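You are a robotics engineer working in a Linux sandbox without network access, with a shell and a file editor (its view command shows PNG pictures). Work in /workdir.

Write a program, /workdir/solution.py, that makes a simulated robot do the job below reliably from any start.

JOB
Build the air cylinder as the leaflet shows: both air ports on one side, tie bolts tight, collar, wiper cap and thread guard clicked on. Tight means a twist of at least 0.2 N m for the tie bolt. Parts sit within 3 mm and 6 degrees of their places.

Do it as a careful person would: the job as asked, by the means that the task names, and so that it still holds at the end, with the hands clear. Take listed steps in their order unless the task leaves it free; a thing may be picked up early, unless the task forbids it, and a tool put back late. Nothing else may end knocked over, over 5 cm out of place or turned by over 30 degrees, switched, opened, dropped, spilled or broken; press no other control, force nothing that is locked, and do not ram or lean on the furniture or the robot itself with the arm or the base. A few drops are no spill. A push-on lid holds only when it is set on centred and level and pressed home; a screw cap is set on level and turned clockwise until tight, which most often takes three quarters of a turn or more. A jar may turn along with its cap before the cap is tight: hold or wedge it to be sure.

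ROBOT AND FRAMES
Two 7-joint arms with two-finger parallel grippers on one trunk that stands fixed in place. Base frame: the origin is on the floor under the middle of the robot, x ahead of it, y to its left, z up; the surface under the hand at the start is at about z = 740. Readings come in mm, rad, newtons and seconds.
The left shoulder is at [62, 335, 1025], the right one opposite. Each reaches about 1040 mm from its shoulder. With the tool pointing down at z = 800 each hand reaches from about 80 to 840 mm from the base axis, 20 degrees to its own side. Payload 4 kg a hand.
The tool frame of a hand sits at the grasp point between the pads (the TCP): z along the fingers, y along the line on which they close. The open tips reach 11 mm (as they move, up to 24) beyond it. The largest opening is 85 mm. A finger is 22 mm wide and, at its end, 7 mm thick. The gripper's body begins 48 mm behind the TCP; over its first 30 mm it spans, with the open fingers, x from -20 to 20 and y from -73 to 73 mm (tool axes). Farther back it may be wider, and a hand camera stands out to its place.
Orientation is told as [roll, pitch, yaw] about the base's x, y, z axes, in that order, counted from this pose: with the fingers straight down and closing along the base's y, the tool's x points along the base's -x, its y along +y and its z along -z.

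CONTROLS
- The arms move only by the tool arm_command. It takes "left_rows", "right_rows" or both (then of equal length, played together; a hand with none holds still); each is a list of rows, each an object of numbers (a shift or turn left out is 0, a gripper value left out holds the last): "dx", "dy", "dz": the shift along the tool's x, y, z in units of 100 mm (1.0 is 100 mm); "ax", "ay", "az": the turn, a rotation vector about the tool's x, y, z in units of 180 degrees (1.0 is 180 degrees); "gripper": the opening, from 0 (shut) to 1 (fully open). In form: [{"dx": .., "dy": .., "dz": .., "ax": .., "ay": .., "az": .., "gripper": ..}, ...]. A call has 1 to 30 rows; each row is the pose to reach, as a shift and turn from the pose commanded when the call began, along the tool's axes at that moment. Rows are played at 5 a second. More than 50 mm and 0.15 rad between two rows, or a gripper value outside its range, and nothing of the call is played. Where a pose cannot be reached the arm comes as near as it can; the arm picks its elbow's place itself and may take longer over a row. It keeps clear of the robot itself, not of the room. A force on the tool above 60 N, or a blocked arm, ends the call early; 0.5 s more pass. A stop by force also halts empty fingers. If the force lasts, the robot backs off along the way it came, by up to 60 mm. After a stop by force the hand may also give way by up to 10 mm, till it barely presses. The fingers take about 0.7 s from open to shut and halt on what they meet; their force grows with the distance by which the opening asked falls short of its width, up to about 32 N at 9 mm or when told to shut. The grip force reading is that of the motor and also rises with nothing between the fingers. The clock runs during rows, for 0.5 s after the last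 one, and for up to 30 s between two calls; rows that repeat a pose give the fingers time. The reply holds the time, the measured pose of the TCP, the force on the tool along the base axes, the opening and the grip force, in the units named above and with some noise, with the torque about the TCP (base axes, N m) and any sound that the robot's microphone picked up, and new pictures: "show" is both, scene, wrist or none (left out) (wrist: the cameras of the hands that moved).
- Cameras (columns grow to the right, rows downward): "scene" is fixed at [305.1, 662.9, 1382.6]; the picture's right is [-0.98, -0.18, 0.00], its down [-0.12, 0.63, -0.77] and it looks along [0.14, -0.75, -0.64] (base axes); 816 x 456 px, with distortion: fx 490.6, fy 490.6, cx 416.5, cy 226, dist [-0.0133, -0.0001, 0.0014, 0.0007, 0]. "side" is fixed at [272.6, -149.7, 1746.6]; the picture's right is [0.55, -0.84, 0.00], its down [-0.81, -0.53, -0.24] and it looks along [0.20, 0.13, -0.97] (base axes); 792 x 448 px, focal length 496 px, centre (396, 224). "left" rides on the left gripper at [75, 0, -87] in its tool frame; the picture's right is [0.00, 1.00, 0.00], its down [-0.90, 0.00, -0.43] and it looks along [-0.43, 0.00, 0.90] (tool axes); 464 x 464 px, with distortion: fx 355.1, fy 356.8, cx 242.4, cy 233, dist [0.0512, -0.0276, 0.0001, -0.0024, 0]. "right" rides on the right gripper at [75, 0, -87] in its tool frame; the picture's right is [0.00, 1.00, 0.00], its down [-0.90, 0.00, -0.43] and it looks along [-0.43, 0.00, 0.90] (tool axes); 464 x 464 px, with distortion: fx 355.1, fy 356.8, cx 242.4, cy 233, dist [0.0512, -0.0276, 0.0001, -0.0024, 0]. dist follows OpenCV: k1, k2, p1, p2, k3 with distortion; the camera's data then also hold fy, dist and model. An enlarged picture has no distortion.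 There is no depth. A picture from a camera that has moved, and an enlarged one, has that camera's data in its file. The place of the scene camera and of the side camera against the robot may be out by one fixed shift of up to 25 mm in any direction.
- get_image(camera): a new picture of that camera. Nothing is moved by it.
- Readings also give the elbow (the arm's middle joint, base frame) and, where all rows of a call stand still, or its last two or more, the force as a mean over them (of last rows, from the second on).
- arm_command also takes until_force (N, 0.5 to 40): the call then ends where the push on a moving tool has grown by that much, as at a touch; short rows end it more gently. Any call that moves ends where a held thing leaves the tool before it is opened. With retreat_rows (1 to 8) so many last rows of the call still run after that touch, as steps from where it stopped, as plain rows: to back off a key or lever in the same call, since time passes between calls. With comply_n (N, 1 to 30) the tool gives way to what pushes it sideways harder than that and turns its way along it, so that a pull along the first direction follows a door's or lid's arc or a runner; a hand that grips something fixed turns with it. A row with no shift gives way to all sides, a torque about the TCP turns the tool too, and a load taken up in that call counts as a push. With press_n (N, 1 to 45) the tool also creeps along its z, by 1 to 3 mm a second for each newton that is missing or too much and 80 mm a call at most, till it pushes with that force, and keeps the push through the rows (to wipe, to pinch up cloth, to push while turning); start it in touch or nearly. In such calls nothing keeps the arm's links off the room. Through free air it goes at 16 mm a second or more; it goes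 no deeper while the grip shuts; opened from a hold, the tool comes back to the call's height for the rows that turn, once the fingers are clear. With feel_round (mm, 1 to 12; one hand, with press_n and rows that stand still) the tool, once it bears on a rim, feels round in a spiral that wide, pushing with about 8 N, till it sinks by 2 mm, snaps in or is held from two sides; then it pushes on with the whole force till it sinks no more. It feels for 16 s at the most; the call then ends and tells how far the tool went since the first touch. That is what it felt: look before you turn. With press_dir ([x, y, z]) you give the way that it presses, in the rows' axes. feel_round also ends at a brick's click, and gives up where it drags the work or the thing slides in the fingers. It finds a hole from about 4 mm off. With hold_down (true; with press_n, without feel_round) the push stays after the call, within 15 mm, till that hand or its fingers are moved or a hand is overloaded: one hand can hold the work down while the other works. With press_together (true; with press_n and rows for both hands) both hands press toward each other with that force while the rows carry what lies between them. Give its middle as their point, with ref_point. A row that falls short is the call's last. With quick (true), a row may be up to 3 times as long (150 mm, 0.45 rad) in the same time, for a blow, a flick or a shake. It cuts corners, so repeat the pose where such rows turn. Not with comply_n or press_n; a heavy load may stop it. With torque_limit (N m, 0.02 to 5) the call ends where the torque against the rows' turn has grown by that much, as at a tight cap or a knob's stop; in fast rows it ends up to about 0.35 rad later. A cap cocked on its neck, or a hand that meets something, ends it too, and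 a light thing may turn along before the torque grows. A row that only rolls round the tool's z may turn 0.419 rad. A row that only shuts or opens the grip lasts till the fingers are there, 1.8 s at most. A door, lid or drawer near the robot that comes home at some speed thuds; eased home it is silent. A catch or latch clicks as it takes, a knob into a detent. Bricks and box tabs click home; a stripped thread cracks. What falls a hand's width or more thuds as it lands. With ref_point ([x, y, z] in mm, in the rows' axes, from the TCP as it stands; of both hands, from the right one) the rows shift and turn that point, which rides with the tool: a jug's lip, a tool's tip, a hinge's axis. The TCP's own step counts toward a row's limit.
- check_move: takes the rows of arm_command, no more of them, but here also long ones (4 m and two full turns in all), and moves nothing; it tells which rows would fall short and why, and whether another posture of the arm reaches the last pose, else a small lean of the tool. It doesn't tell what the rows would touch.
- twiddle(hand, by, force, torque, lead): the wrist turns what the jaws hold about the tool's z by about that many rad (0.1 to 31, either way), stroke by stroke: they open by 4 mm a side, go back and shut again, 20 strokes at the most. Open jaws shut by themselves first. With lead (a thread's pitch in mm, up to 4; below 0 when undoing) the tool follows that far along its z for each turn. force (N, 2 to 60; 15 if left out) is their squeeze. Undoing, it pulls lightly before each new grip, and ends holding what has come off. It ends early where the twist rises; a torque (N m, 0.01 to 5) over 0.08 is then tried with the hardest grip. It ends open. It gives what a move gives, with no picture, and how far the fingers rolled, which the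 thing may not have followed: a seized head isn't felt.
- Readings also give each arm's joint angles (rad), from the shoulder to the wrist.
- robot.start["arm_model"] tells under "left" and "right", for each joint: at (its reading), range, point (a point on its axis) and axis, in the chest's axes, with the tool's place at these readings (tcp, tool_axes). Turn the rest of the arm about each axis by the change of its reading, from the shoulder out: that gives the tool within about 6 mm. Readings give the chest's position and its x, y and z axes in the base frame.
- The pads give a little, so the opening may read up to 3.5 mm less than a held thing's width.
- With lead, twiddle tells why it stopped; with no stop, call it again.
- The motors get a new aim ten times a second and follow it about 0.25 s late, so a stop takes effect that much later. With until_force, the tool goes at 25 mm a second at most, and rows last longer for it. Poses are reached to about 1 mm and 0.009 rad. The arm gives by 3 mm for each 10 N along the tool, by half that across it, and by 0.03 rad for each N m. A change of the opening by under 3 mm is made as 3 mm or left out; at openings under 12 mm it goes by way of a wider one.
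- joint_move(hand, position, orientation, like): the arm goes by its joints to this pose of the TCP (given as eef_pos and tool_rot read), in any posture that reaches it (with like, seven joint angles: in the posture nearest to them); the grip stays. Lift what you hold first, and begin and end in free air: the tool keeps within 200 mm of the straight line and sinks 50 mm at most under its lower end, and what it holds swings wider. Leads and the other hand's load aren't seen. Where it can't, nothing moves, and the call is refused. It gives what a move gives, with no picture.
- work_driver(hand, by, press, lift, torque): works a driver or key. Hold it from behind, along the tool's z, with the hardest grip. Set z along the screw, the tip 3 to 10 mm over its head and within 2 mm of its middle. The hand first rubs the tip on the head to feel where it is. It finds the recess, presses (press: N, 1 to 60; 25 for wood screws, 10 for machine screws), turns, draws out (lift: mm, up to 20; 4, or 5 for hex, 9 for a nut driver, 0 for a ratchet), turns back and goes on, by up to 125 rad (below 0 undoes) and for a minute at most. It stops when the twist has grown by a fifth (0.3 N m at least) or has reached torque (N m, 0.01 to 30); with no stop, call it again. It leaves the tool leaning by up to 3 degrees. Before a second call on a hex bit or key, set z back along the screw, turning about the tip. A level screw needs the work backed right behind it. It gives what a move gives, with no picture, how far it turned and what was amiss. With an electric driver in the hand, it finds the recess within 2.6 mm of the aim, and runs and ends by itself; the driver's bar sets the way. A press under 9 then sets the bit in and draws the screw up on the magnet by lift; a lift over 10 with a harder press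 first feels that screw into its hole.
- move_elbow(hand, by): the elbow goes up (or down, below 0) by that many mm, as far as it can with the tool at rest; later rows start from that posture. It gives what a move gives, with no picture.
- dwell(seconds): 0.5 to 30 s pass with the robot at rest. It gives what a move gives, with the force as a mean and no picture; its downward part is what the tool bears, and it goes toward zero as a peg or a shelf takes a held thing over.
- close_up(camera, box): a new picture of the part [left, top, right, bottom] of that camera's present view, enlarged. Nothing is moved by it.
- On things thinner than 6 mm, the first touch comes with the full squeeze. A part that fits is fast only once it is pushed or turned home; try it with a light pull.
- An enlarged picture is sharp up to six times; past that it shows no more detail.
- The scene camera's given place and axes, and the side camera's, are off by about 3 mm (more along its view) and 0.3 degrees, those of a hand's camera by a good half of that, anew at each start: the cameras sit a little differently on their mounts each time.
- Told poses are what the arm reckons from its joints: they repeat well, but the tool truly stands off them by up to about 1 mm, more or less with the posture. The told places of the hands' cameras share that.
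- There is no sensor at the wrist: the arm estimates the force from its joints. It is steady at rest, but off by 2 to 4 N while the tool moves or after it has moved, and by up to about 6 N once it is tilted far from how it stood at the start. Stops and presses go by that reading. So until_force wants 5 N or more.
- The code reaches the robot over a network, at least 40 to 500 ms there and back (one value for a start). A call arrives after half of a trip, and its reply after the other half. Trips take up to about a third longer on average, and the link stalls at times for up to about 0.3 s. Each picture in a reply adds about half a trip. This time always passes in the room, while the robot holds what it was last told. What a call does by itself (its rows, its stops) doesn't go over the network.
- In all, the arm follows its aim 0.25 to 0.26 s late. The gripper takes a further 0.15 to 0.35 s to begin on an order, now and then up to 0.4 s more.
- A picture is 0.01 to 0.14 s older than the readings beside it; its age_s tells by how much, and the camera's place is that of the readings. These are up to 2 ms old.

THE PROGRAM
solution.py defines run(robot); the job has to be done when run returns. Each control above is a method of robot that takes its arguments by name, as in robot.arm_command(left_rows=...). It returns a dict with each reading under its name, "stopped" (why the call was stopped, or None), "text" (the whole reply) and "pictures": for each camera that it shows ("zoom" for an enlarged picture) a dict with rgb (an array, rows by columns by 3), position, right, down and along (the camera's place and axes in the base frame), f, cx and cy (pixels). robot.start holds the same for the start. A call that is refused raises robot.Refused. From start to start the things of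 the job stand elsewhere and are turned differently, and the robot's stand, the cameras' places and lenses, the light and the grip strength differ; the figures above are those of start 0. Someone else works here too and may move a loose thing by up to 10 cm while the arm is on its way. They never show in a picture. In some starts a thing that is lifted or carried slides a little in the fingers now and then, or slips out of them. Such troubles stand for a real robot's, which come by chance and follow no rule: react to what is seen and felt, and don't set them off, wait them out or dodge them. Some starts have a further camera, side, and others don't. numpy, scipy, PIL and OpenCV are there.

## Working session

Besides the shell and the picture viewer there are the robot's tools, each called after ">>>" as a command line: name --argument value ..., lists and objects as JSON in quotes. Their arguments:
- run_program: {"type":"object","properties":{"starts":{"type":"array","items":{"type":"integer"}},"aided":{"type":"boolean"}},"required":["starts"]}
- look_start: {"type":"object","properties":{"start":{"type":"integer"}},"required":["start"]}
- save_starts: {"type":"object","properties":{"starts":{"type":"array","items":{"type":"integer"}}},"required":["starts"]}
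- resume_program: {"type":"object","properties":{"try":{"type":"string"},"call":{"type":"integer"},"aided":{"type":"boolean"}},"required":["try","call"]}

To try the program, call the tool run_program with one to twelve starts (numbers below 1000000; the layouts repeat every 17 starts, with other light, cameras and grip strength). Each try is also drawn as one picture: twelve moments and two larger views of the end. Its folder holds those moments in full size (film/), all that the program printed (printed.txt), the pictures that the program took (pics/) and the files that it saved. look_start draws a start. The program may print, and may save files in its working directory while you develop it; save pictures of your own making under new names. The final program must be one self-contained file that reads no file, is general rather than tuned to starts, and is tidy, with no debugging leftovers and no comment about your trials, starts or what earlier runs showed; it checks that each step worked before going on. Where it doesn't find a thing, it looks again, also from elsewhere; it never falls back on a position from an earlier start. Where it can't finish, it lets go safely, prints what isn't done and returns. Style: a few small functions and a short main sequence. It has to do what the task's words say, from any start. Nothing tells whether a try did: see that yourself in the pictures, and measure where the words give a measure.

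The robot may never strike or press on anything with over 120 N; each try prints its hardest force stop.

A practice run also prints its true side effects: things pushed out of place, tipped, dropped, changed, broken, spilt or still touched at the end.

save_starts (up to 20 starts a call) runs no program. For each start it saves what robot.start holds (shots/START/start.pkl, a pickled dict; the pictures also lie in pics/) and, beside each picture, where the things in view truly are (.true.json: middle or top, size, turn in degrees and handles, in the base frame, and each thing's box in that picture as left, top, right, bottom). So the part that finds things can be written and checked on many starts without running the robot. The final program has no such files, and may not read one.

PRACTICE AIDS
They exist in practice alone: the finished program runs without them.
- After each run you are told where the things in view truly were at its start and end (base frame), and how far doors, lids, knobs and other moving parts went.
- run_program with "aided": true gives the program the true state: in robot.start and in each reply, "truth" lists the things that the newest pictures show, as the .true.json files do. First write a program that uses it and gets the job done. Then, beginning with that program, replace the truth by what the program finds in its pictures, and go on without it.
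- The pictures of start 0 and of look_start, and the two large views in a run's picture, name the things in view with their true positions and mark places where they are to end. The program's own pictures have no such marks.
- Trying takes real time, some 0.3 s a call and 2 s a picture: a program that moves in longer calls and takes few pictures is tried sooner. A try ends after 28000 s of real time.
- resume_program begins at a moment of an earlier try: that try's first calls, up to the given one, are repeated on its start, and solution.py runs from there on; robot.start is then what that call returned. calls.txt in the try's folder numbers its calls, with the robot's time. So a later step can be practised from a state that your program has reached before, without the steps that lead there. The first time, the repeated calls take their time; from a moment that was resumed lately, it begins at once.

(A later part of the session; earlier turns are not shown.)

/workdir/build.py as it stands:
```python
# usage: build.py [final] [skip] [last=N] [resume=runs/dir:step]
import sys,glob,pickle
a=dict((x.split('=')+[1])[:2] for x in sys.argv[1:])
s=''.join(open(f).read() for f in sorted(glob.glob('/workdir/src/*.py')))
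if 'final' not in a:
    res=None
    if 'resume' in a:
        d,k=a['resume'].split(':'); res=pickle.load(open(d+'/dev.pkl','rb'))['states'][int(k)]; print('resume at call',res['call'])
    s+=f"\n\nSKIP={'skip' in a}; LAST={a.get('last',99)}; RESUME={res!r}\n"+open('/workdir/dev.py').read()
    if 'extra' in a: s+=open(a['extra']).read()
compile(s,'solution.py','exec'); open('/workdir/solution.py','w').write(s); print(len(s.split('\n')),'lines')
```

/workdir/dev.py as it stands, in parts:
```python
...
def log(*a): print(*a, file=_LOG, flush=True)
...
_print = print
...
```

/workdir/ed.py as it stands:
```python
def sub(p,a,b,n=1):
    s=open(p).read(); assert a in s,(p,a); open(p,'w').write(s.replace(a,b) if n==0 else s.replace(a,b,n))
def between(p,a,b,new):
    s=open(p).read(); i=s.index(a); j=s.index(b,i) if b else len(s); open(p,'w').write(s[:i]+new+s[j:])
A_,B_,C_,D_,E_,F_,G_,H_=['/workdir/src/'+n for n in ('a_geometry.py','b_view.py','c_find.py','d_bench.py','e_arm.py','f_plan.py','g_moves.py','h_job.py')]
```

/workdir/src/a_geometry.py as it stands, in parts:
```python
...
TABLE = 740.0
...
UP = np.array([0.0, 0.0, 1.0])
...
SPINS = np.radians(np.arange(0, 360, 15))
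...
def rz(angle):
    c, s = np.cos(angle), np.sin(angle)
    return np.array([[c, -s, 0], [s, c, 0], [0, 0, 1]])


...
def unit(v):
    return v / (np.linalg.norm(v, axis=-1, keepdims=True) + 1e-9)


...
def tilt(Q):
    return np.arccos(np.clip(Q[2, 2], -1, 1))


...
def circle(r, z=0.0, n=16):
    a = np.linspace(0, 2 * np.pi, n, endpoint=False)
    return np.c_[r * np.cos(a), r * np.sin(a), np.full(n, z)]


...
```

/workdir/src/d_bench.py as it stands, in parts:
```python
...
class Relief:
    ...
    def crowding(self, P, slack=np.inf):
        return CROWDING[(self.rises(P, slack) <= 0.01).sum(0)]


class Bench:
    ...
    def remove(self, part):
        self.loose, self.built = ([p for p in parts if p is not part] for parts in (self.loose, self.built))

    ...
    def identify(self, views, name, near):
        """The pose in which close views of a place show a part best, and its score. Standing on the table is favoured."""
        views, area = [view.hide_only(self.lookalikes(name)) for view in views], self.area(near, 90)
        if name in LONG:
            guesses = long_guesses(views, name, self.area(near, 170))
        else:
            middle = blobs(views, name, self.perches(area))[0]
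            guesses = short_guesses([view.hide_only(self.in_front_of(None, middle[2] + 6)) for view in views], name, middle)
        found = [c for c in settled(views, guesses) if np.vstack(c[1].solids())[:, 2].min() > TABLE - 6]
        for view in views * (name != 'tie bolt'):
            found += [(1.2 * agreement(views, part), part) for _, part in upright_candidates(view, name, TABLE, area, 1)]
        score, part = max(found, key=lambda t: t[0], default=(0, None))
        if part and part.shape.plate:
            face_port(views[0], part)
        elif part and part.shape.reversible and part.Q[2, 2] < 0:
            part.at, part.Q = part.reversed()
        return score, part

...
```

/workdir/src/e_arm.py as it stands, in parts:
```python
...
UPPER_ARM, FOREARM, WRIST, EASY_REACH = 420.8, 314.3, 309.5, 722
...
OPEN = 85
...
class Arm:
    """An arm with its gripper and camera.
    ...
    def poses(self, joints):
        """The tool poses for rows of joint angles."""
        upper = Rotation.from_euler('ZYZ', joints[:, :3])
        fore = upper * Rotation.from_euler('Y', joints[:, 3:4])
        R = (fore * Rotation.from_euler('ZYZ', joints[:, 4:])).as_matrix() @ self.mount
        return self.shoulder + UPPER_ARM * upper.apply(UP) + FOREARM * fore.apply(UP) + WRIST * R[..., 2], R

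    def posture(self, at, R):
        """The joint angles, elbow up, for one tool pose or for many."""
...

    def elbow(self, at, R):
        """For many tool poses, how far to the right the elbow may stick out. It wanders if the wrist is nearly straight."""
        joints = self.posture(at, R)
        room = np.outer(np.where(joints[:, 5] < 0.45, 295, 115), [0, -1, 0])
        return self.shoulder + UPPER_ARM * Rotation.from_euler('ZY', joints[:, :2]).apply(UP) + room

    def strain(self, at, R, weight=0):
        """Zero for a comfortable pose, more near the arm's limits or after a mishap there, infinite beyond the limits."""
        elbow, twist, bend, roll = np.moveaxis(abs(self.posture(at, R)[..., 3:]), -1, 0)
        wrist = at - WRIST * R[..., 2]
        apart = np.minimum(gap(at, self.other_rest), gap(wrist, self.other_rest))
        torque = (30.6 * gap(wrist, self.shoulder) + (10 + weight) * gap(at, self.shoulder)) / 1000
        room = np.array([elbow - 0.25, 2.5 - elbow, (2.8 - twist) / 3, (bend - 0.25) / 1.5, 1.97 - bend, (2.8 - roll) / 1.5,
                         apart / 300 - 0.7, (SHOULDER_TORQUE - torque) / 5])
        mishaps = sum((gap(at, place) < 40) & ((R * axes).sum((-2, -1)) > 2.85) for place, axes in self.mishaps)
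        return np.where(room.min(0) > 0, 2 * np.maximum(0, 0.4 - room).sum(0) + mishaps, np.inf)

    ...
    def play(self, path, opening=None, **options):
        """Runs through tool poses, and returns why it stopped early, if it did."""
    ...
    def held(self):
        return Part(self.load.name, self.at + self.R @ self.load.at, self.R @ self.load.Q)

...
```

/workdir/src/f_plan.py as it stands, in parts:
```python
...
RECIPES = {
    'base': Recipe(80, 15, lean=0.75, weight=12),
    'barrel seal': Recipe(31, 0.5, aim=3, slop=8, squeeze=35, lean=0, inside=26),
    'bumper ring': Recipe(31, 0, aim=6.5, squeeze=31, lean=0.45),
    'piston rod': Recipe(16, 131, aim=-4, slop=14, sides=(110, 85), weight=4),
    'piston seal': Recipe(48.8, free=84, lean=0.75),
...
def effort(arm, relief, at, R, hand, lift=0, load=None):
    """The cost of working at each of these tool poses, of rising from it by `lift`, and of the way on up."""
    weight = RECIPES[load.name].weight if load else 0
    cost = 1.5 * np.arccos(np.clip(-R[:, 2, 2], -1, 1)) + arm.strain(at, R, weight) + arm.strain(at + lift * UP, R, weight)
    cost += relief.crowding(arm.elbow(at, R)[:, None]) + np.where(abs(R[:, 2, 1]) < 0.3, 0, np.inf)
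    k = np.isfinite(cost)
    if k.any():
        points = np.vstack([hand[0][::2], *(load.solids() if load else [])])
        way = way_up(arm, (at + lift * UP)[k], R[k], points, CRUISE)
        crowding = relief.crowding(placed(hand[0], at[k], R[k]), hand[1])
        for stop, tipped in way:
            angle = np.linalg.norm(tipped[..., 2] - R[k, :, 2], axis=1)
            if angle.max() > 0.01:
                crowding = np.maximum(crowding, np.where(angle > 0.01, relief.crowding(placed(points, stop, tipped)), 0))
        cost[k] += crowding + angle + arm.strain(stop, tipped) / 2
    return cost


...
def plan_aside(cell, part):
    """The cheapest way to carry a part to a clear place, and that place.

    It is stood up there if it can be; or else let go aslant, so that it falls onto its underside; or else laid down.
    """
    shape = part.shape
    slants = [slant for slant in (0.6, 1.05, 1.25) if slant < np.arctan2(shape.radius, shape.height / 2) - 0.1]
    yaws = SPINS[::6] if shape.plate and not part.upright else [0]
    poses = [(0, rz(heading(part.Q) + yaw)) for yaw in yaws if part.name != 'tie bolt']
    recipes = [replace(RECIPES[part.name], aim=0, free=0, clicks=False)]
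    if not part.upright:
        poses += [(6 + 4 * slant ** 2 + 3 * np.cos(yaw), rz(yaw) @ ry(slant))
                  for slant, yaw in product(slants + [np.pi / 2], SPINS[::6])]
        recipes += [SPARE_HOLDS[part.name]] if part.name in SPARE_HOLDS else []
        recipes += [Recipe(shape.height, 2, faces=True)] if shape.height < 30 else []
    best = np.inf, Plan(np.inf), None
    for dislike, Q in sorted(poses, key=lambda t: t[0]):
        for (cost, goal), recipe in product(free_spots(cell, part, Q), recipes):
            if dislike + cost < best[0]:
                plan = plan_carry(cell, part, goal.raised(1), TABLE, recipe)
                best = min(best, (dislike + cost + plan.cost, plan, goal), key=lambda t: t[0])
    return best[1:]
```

View /workdir/m1.png

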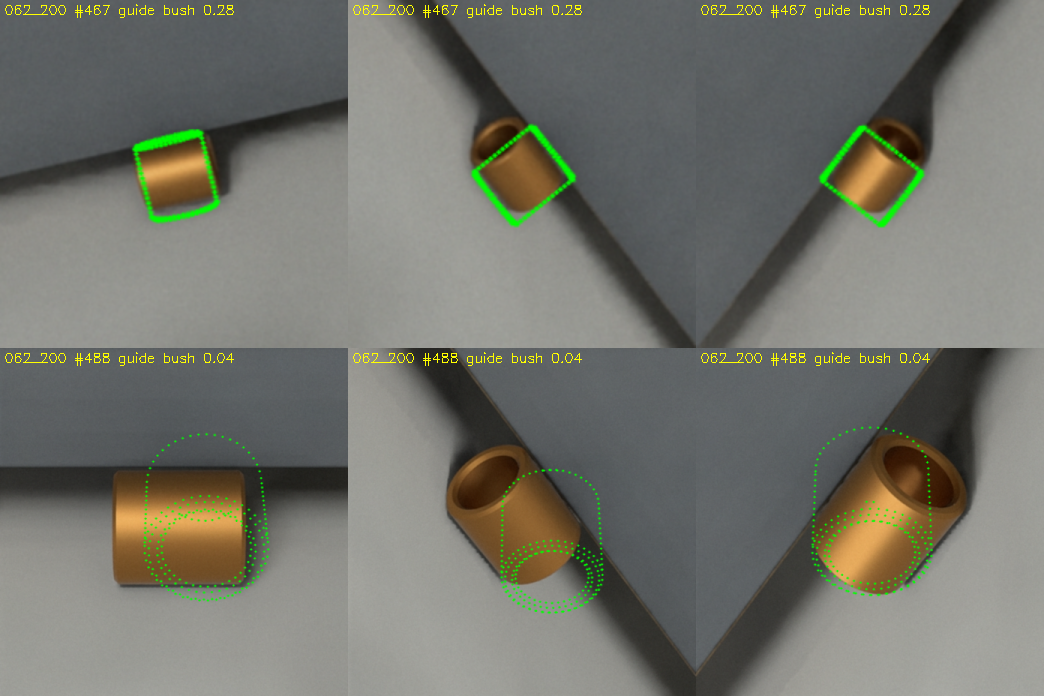

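```bash
cd /workdir; timeout 280 python3 t4.py > t4_before.txt; python3 - <<'E'
from ed import *
sub(D_,'> TABLE - 6]','> TABLE - 9]')
between(E_,'    def elbow(self, at, R):','    def strain(','''    def forearm(self, at, R):
        """For many tool poses, points under the forearm and to the right of the elbow, which wanders if the wrist is straight."""
        joints = self.posture(at, R)
        elbow = self.shoulder + UPPER_ARM * Rotation.from_euler('ZY', joints[:, :2]).apply(UP)
        beside = elbow + np.outer(np.where(joints[:, 5] < 0.45, 295, 115), [0, -1, 0])
        below = np.linspace(at - WRIST * R[..., 2], elbow, 12, axis=1)[:, :8, None] + [-58 * UP, *circle(41, -41, 8)]
        return np.hstack([beside[:, None], below.reshape(len(at), -1, 3)])

''')
sub(F_,'relief.crowding(arm.elbow(at, R)[:, None])','relief.crowding(arm.forearm(at, R))')
sub(F_,'''                  for slant, yaw in product(slants + [np.pi / 2], SPINS[::6])]''','''                  for slant, yaw in product(slants + [np.pi / 2] + [np.pi] * int(tilt(part.Q) > 2.8), SPINS[::6])]''')
E
timeout 280 python3 t4.py > t4_after.txt; diff <(sed 's/ t[0-9]*$//' t4_before.txt | tr ' ' '\n') <(sed 's/ t[0-9]*$//' t4_after.txt| tr ' ' '\n') | grep '^[<>]' | tr '\n' ' '; cat t4_after.txt | cut -c1-330
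```

```text
< sea:r3.4/0.75 > sea:r4.1/0.75 L0 base [447. 127.] rem 0 sea:l1.3 rin:l1.4/0.15 rod:r1.8/0.15 sea:r3.8/0.75 rin:r4.4/0.75 rin:l3.0/0.75 sea:r3.9/0.75 dis:l1.9/0.07 col:l1.2 bar:l0.8 sea:l4.6 hea:r2.5/0.07 bol:l1.3/0.07 bol:l2.0/0.15 bol:r2.2/0.45 bol:l3.3/0.52 bus:r3.2 cap:NONE[ 295. -240.][aside 1.9/0.45 [452. -26.] then 2.6] gua:r2.9/0.15 t8
L1 base [450.  60.] rem 0 sea:r0.8 rin:l1.2/0.15 rod:r1.3/0.07 sea:r3.4/0.75 rin:r4.0/0.75 rin:l3.0/0.75 sea:r3.0/0.75 dis:l1.8 col:r2.3/0.30 bar:l0.8 sea:l4.6 hea:r1.5/0.07 bol:r0.8/0.07 bol:r1.4/0.15 bol:r1.6 bol:l1.6/0.07 bus:r3.1 cap:l3.8/0.15 gua:r2.1/0.15 t8
L2 base [539.  83.] rem 13 sea:r1.2 rin:r1.2 rod:r2.5/0.52 sea:l3.1/0.75 rin:r3.0/0.75 rin:l3.9/0.75 sea:r3.4/0.75 dis:l1.2 col:r1.6/0.07 bar:l0.7 sea:l5.3 hea:r1.1/0.07 bol:r1.6/0.15 bol:l2.6/0.45 bol:r2.2/0.45 bol:r3.2/0.30 bus:r3.9 cap:r2.6 gua:r1.7 t8
L3 base [517.  12.] rem 0 sea:r1.3 rin:l0.6 rod:r0.7 sea:r3.0/0.75 rin:r3.0/0.75 rin:r3.9/0.75 sea:r3.0/0.75 dis:r1.6/0.15 col:r2.0/0.30 bar:l0.9 sea:l4.5 hea:r2.0/0.30 bol:r1.4/0.07 bol:r2.0/0.15 bol:r2.3/0.45 bol:r1.9/0.15 bus:r2.5 cap:r2.9 gua:r1.9/0.07 t8
L4 base [520.  95.] rem 7 sea:r0.8 rin:l1.1/0.15 rod:r1.1/0.15 sea:r3.4/0.75 rin:r3.1/0.75 rin:l3.0/0.75 sea:r3.4/0.75 dis:r1.7 col:r1.8/0.15 bar:l0.7 sea:l5.1 hea:r1.8/0.30 bol:r1.0/0.15 bol:l1.6/0.07 bol:l1.8/0.15 bol:l3.2/0.52 bus:l4.4 cap:r2.8 gua:r1.8 t8
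L5 base [604.  71.] rem 56 sea:r2.0 rin:l1.2 rod:r1.3/0.07 sea:r3.3/0.75 rin:l5.7/0.60 rin:l3.0/0.75 sea:r3.3/0.75 dis:r1.5/0.15 col:r1.8/0.15 bar:l1.9/0.30 sea:l4.6 hea:r2.6/0.45 bol:r2.5/0.45 bol:r3.2/0.52 bol:r3.8/0.60 bol:r2.7/0.45 bus:l3.0 cap:r4.1/0.07 gua:r2.0/0.15 t8
L6 base [ 622. -230.] rem 174 MOVE [532.  86.] 2.5 sea:r2.3 rin:l1.1/0.07 rod:r2.9/0.43 sea:r3.0/0.75 rin:r5.9/0.75 rin:l3.4/0.75 sea:l3.1/0.75 dis:l1.7/0.15 col:r1.1 bar:l1.3 sea:r4.7 hea:l0.8 bol:r1.7/0.15 bol:r2.8/0.45 bol:r3.4/0.30 bol:r2.4/0.15 bus:l3.1/0.07 cap:l2.9 gua:r2.7/0.15 t7
L7 base [623. -31.] rem 131 MOVE [542. -62.] 2.0 sea:r1.2 rin:l1.0 rod:r0.8/0.07 sea:l3.4/0.75 rin:r3.4/0.75 rin:l3.2/0.75 sea:l5.9/0.60 dis:r1.0 col:r1.5/0.07 bar:l1.5/0.15 sea:l4.5 hea:r0.8 bol:r1.7 bol:r1.8 bol:r1.6/0.07 bol:r1.8/0.15 bus:r2.5 cap:l3.8/0.15 gua:r1.8/0.15 t8
L8 base [411. -32.] rem 0 sea:r1.7 rin:r1.6/0.30 rod:r0.5 sea:l3.8/0.75 rin:r5.2/0.75 rin:l3.1/0.75 sea:r5.1/0.60 dis:r3.3 col:r2.2/0.30 bar:r0.7 sea:l5.4 hea:r1.6/0.15 bol:r0.6 bol:r0.7/0.07 bol:r1.1 bol:r1.0 bus:r2.6 cap:r3.5/0.07 gua:r1.8/0.15 t7
L10 base [710.  31.] rem 439 MOVE [638.  15.] 6.0 sea:r1.9 rin:r0.8/0.07 rod:r1.3/0.07 sea:r3.0/0.75 rin:r3.0/0.75 rin:l3.4/0.75 sea:l3.0/0.75 dis:r1.6/0.07 col:l1.3/0.07 bar:l1.2/0.15 sea:l3.1 hea:r5.4/0.45 bol:l4.5/0.60 bol:r2.4/0.30 bol:r3.0/0.45 bol:r3.9/0.60 bus:l5.7/0.30 cap:NONE[563. -16.][aside 2.6/0.30 [494.   3.] then 
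L12 base [ 499. -123.] rem 10 sea:r1.7 rin:r1.1/0.07 rod:r2.4/0.45 sea:r3.0/0.75 rin:r3.3/0.60 rin:l3.0/0.75 sea:r4.1/0.75 dis:r10.6/0.07 col:r1.1 bar:l1.5/0.15 sea:l4.5 hea:r0.8 bol:r1.3 bol:r1.3 bol:r1.6/0.07 bol:r1.6/0.07 bus:r3.1/0.15 cap:l2.5 gua:r1.8/0.07 t8
L13 base [536.  19.] rem 0 sea:r1.2 rin:r0.6 rod:r2.0/0.30 sea:l3.0/0.75 rin:r3.0/0.75 rin:l3.5/0.75 sea:l3.5/0.75 dis:r2.2 col:l1.5 bar:l0.9 sea:l4.5 hea:r0.9 bol:r1.5/0.15 bol:r2.5/0.15 bol:r2.3/0.30 bol:r1.7/0.15 bus:l2.5 cap:l3.7/0.07 gua:r1.7 t8
L15 base [558.  30.] rem 0 sea:r1.5 rin:r0.9/0.07 rod:r1.0/0.15 sea:r3.6/0.75 rin:r3.9/0.75 rin:l3.4/0.75 sea:l7.9/0.75 dis:l1.7/0.15 col:l1.1 bar:l0.8 sea:l5.4 hea:r0.9 bol:r1.5/0.15 bol:l3.5/0.60 bol:r3.0/0.45 bol:r2.8/0.15 bus:l2.5 cap:NONE[ 934. -188.][aside 6.2/0.60 [ 496. -106.] then 2.5] gua:r1.1/0.07 t8
L16 base [554. -17.] rem 0 sea:r0.9 rin:l1.2/0.07 rod:NONE[ 724. -405.][aside 3.4/0.28 [489. 165.] then 3.0] sea:l3.1/0.75 rin:r3.5/0.60 rin:l3.0/0.75 sea:r3.1/0.60 dis:r1.8/0.30 col:r2.1/0.07 bar:l1.5/0.07 sea:l5.1 hea:r1.1 bol:r1.9/0.30 bol:r2.1/0.15 bol:r1.8/0.15 bol:r1.9/0.15 bus:l2.9 cap:r2.9/0.07 gua:r2.0/0.15 t11
```

```bash
cd /workdir; cat > x15.py <<'E'

# experiment: drop some parts while the hand moves
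_jump = Arm.jump
def _jump2(self, at, R, joints, splits=2):
    if 'drops' not in _S:
        _S['rng'] = np.random.default_rng(int(abs(self.robot.start['left_eef_pos'] @ np.array([1e3, 1e2, 10]))) + SEED)
        pool = [1, 2, 3, 4, 5, 6, 7, 8, 9, 10, 11, 12, 13, 15, 18, 19, 20]
        _S['drops'] = set(_S['rng'].choice(pool, NDROP, replace=False).tolist()); log('DROPS', sorted(_S['drops']))
    if self.load and _S['step'] in _S['drops'] and splits == 2:
        _S['drops'].remove(_S['step']); k = float(np.clip(_S['rng'].uniform(-0.1, 0.7), 0, 1))
        j = self.joints + k * (joints - self.joints); p, Q = (x[0] for x in self.poses(j[None]))
        if k > 0: _jump(self, p, Q, j)
        load, recipe = self.load, RECIPES[self.load.name]; log('!! DROP', load.name, f'k {k:.2f}', self.held().at); _print('DROP', load.name, round(k, 2), self.held().at.round())
        p, Q = self.aim; way = unit((at - p) * [1, 1, 0]) * _S['rng'].uniform(10, 28); spin = _S['rng'].uniform(-0.06, 0.06)
        opening = self.release - 3 if recipe.inside else self.release if recipe.squeeze else min(recipe.width + 3, OPEN)
        self.load = None; self.play([(p + way * i, rz(spin * i) @ Q) for i in (1, 2, 3, 4, 5, 5, 5)], opening); self.play([self.aim] * 4, recipe.squeeze); self.load = load
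    return _jump(self, at, R, joints, splits)
Arm.jump = _jump2
NDROP, SEED = 5, 1
E
rm -rf src_bak9; cp -r src src_bak9; python3 build.py skip extra=x15.py
```

```text
2055 lines
```

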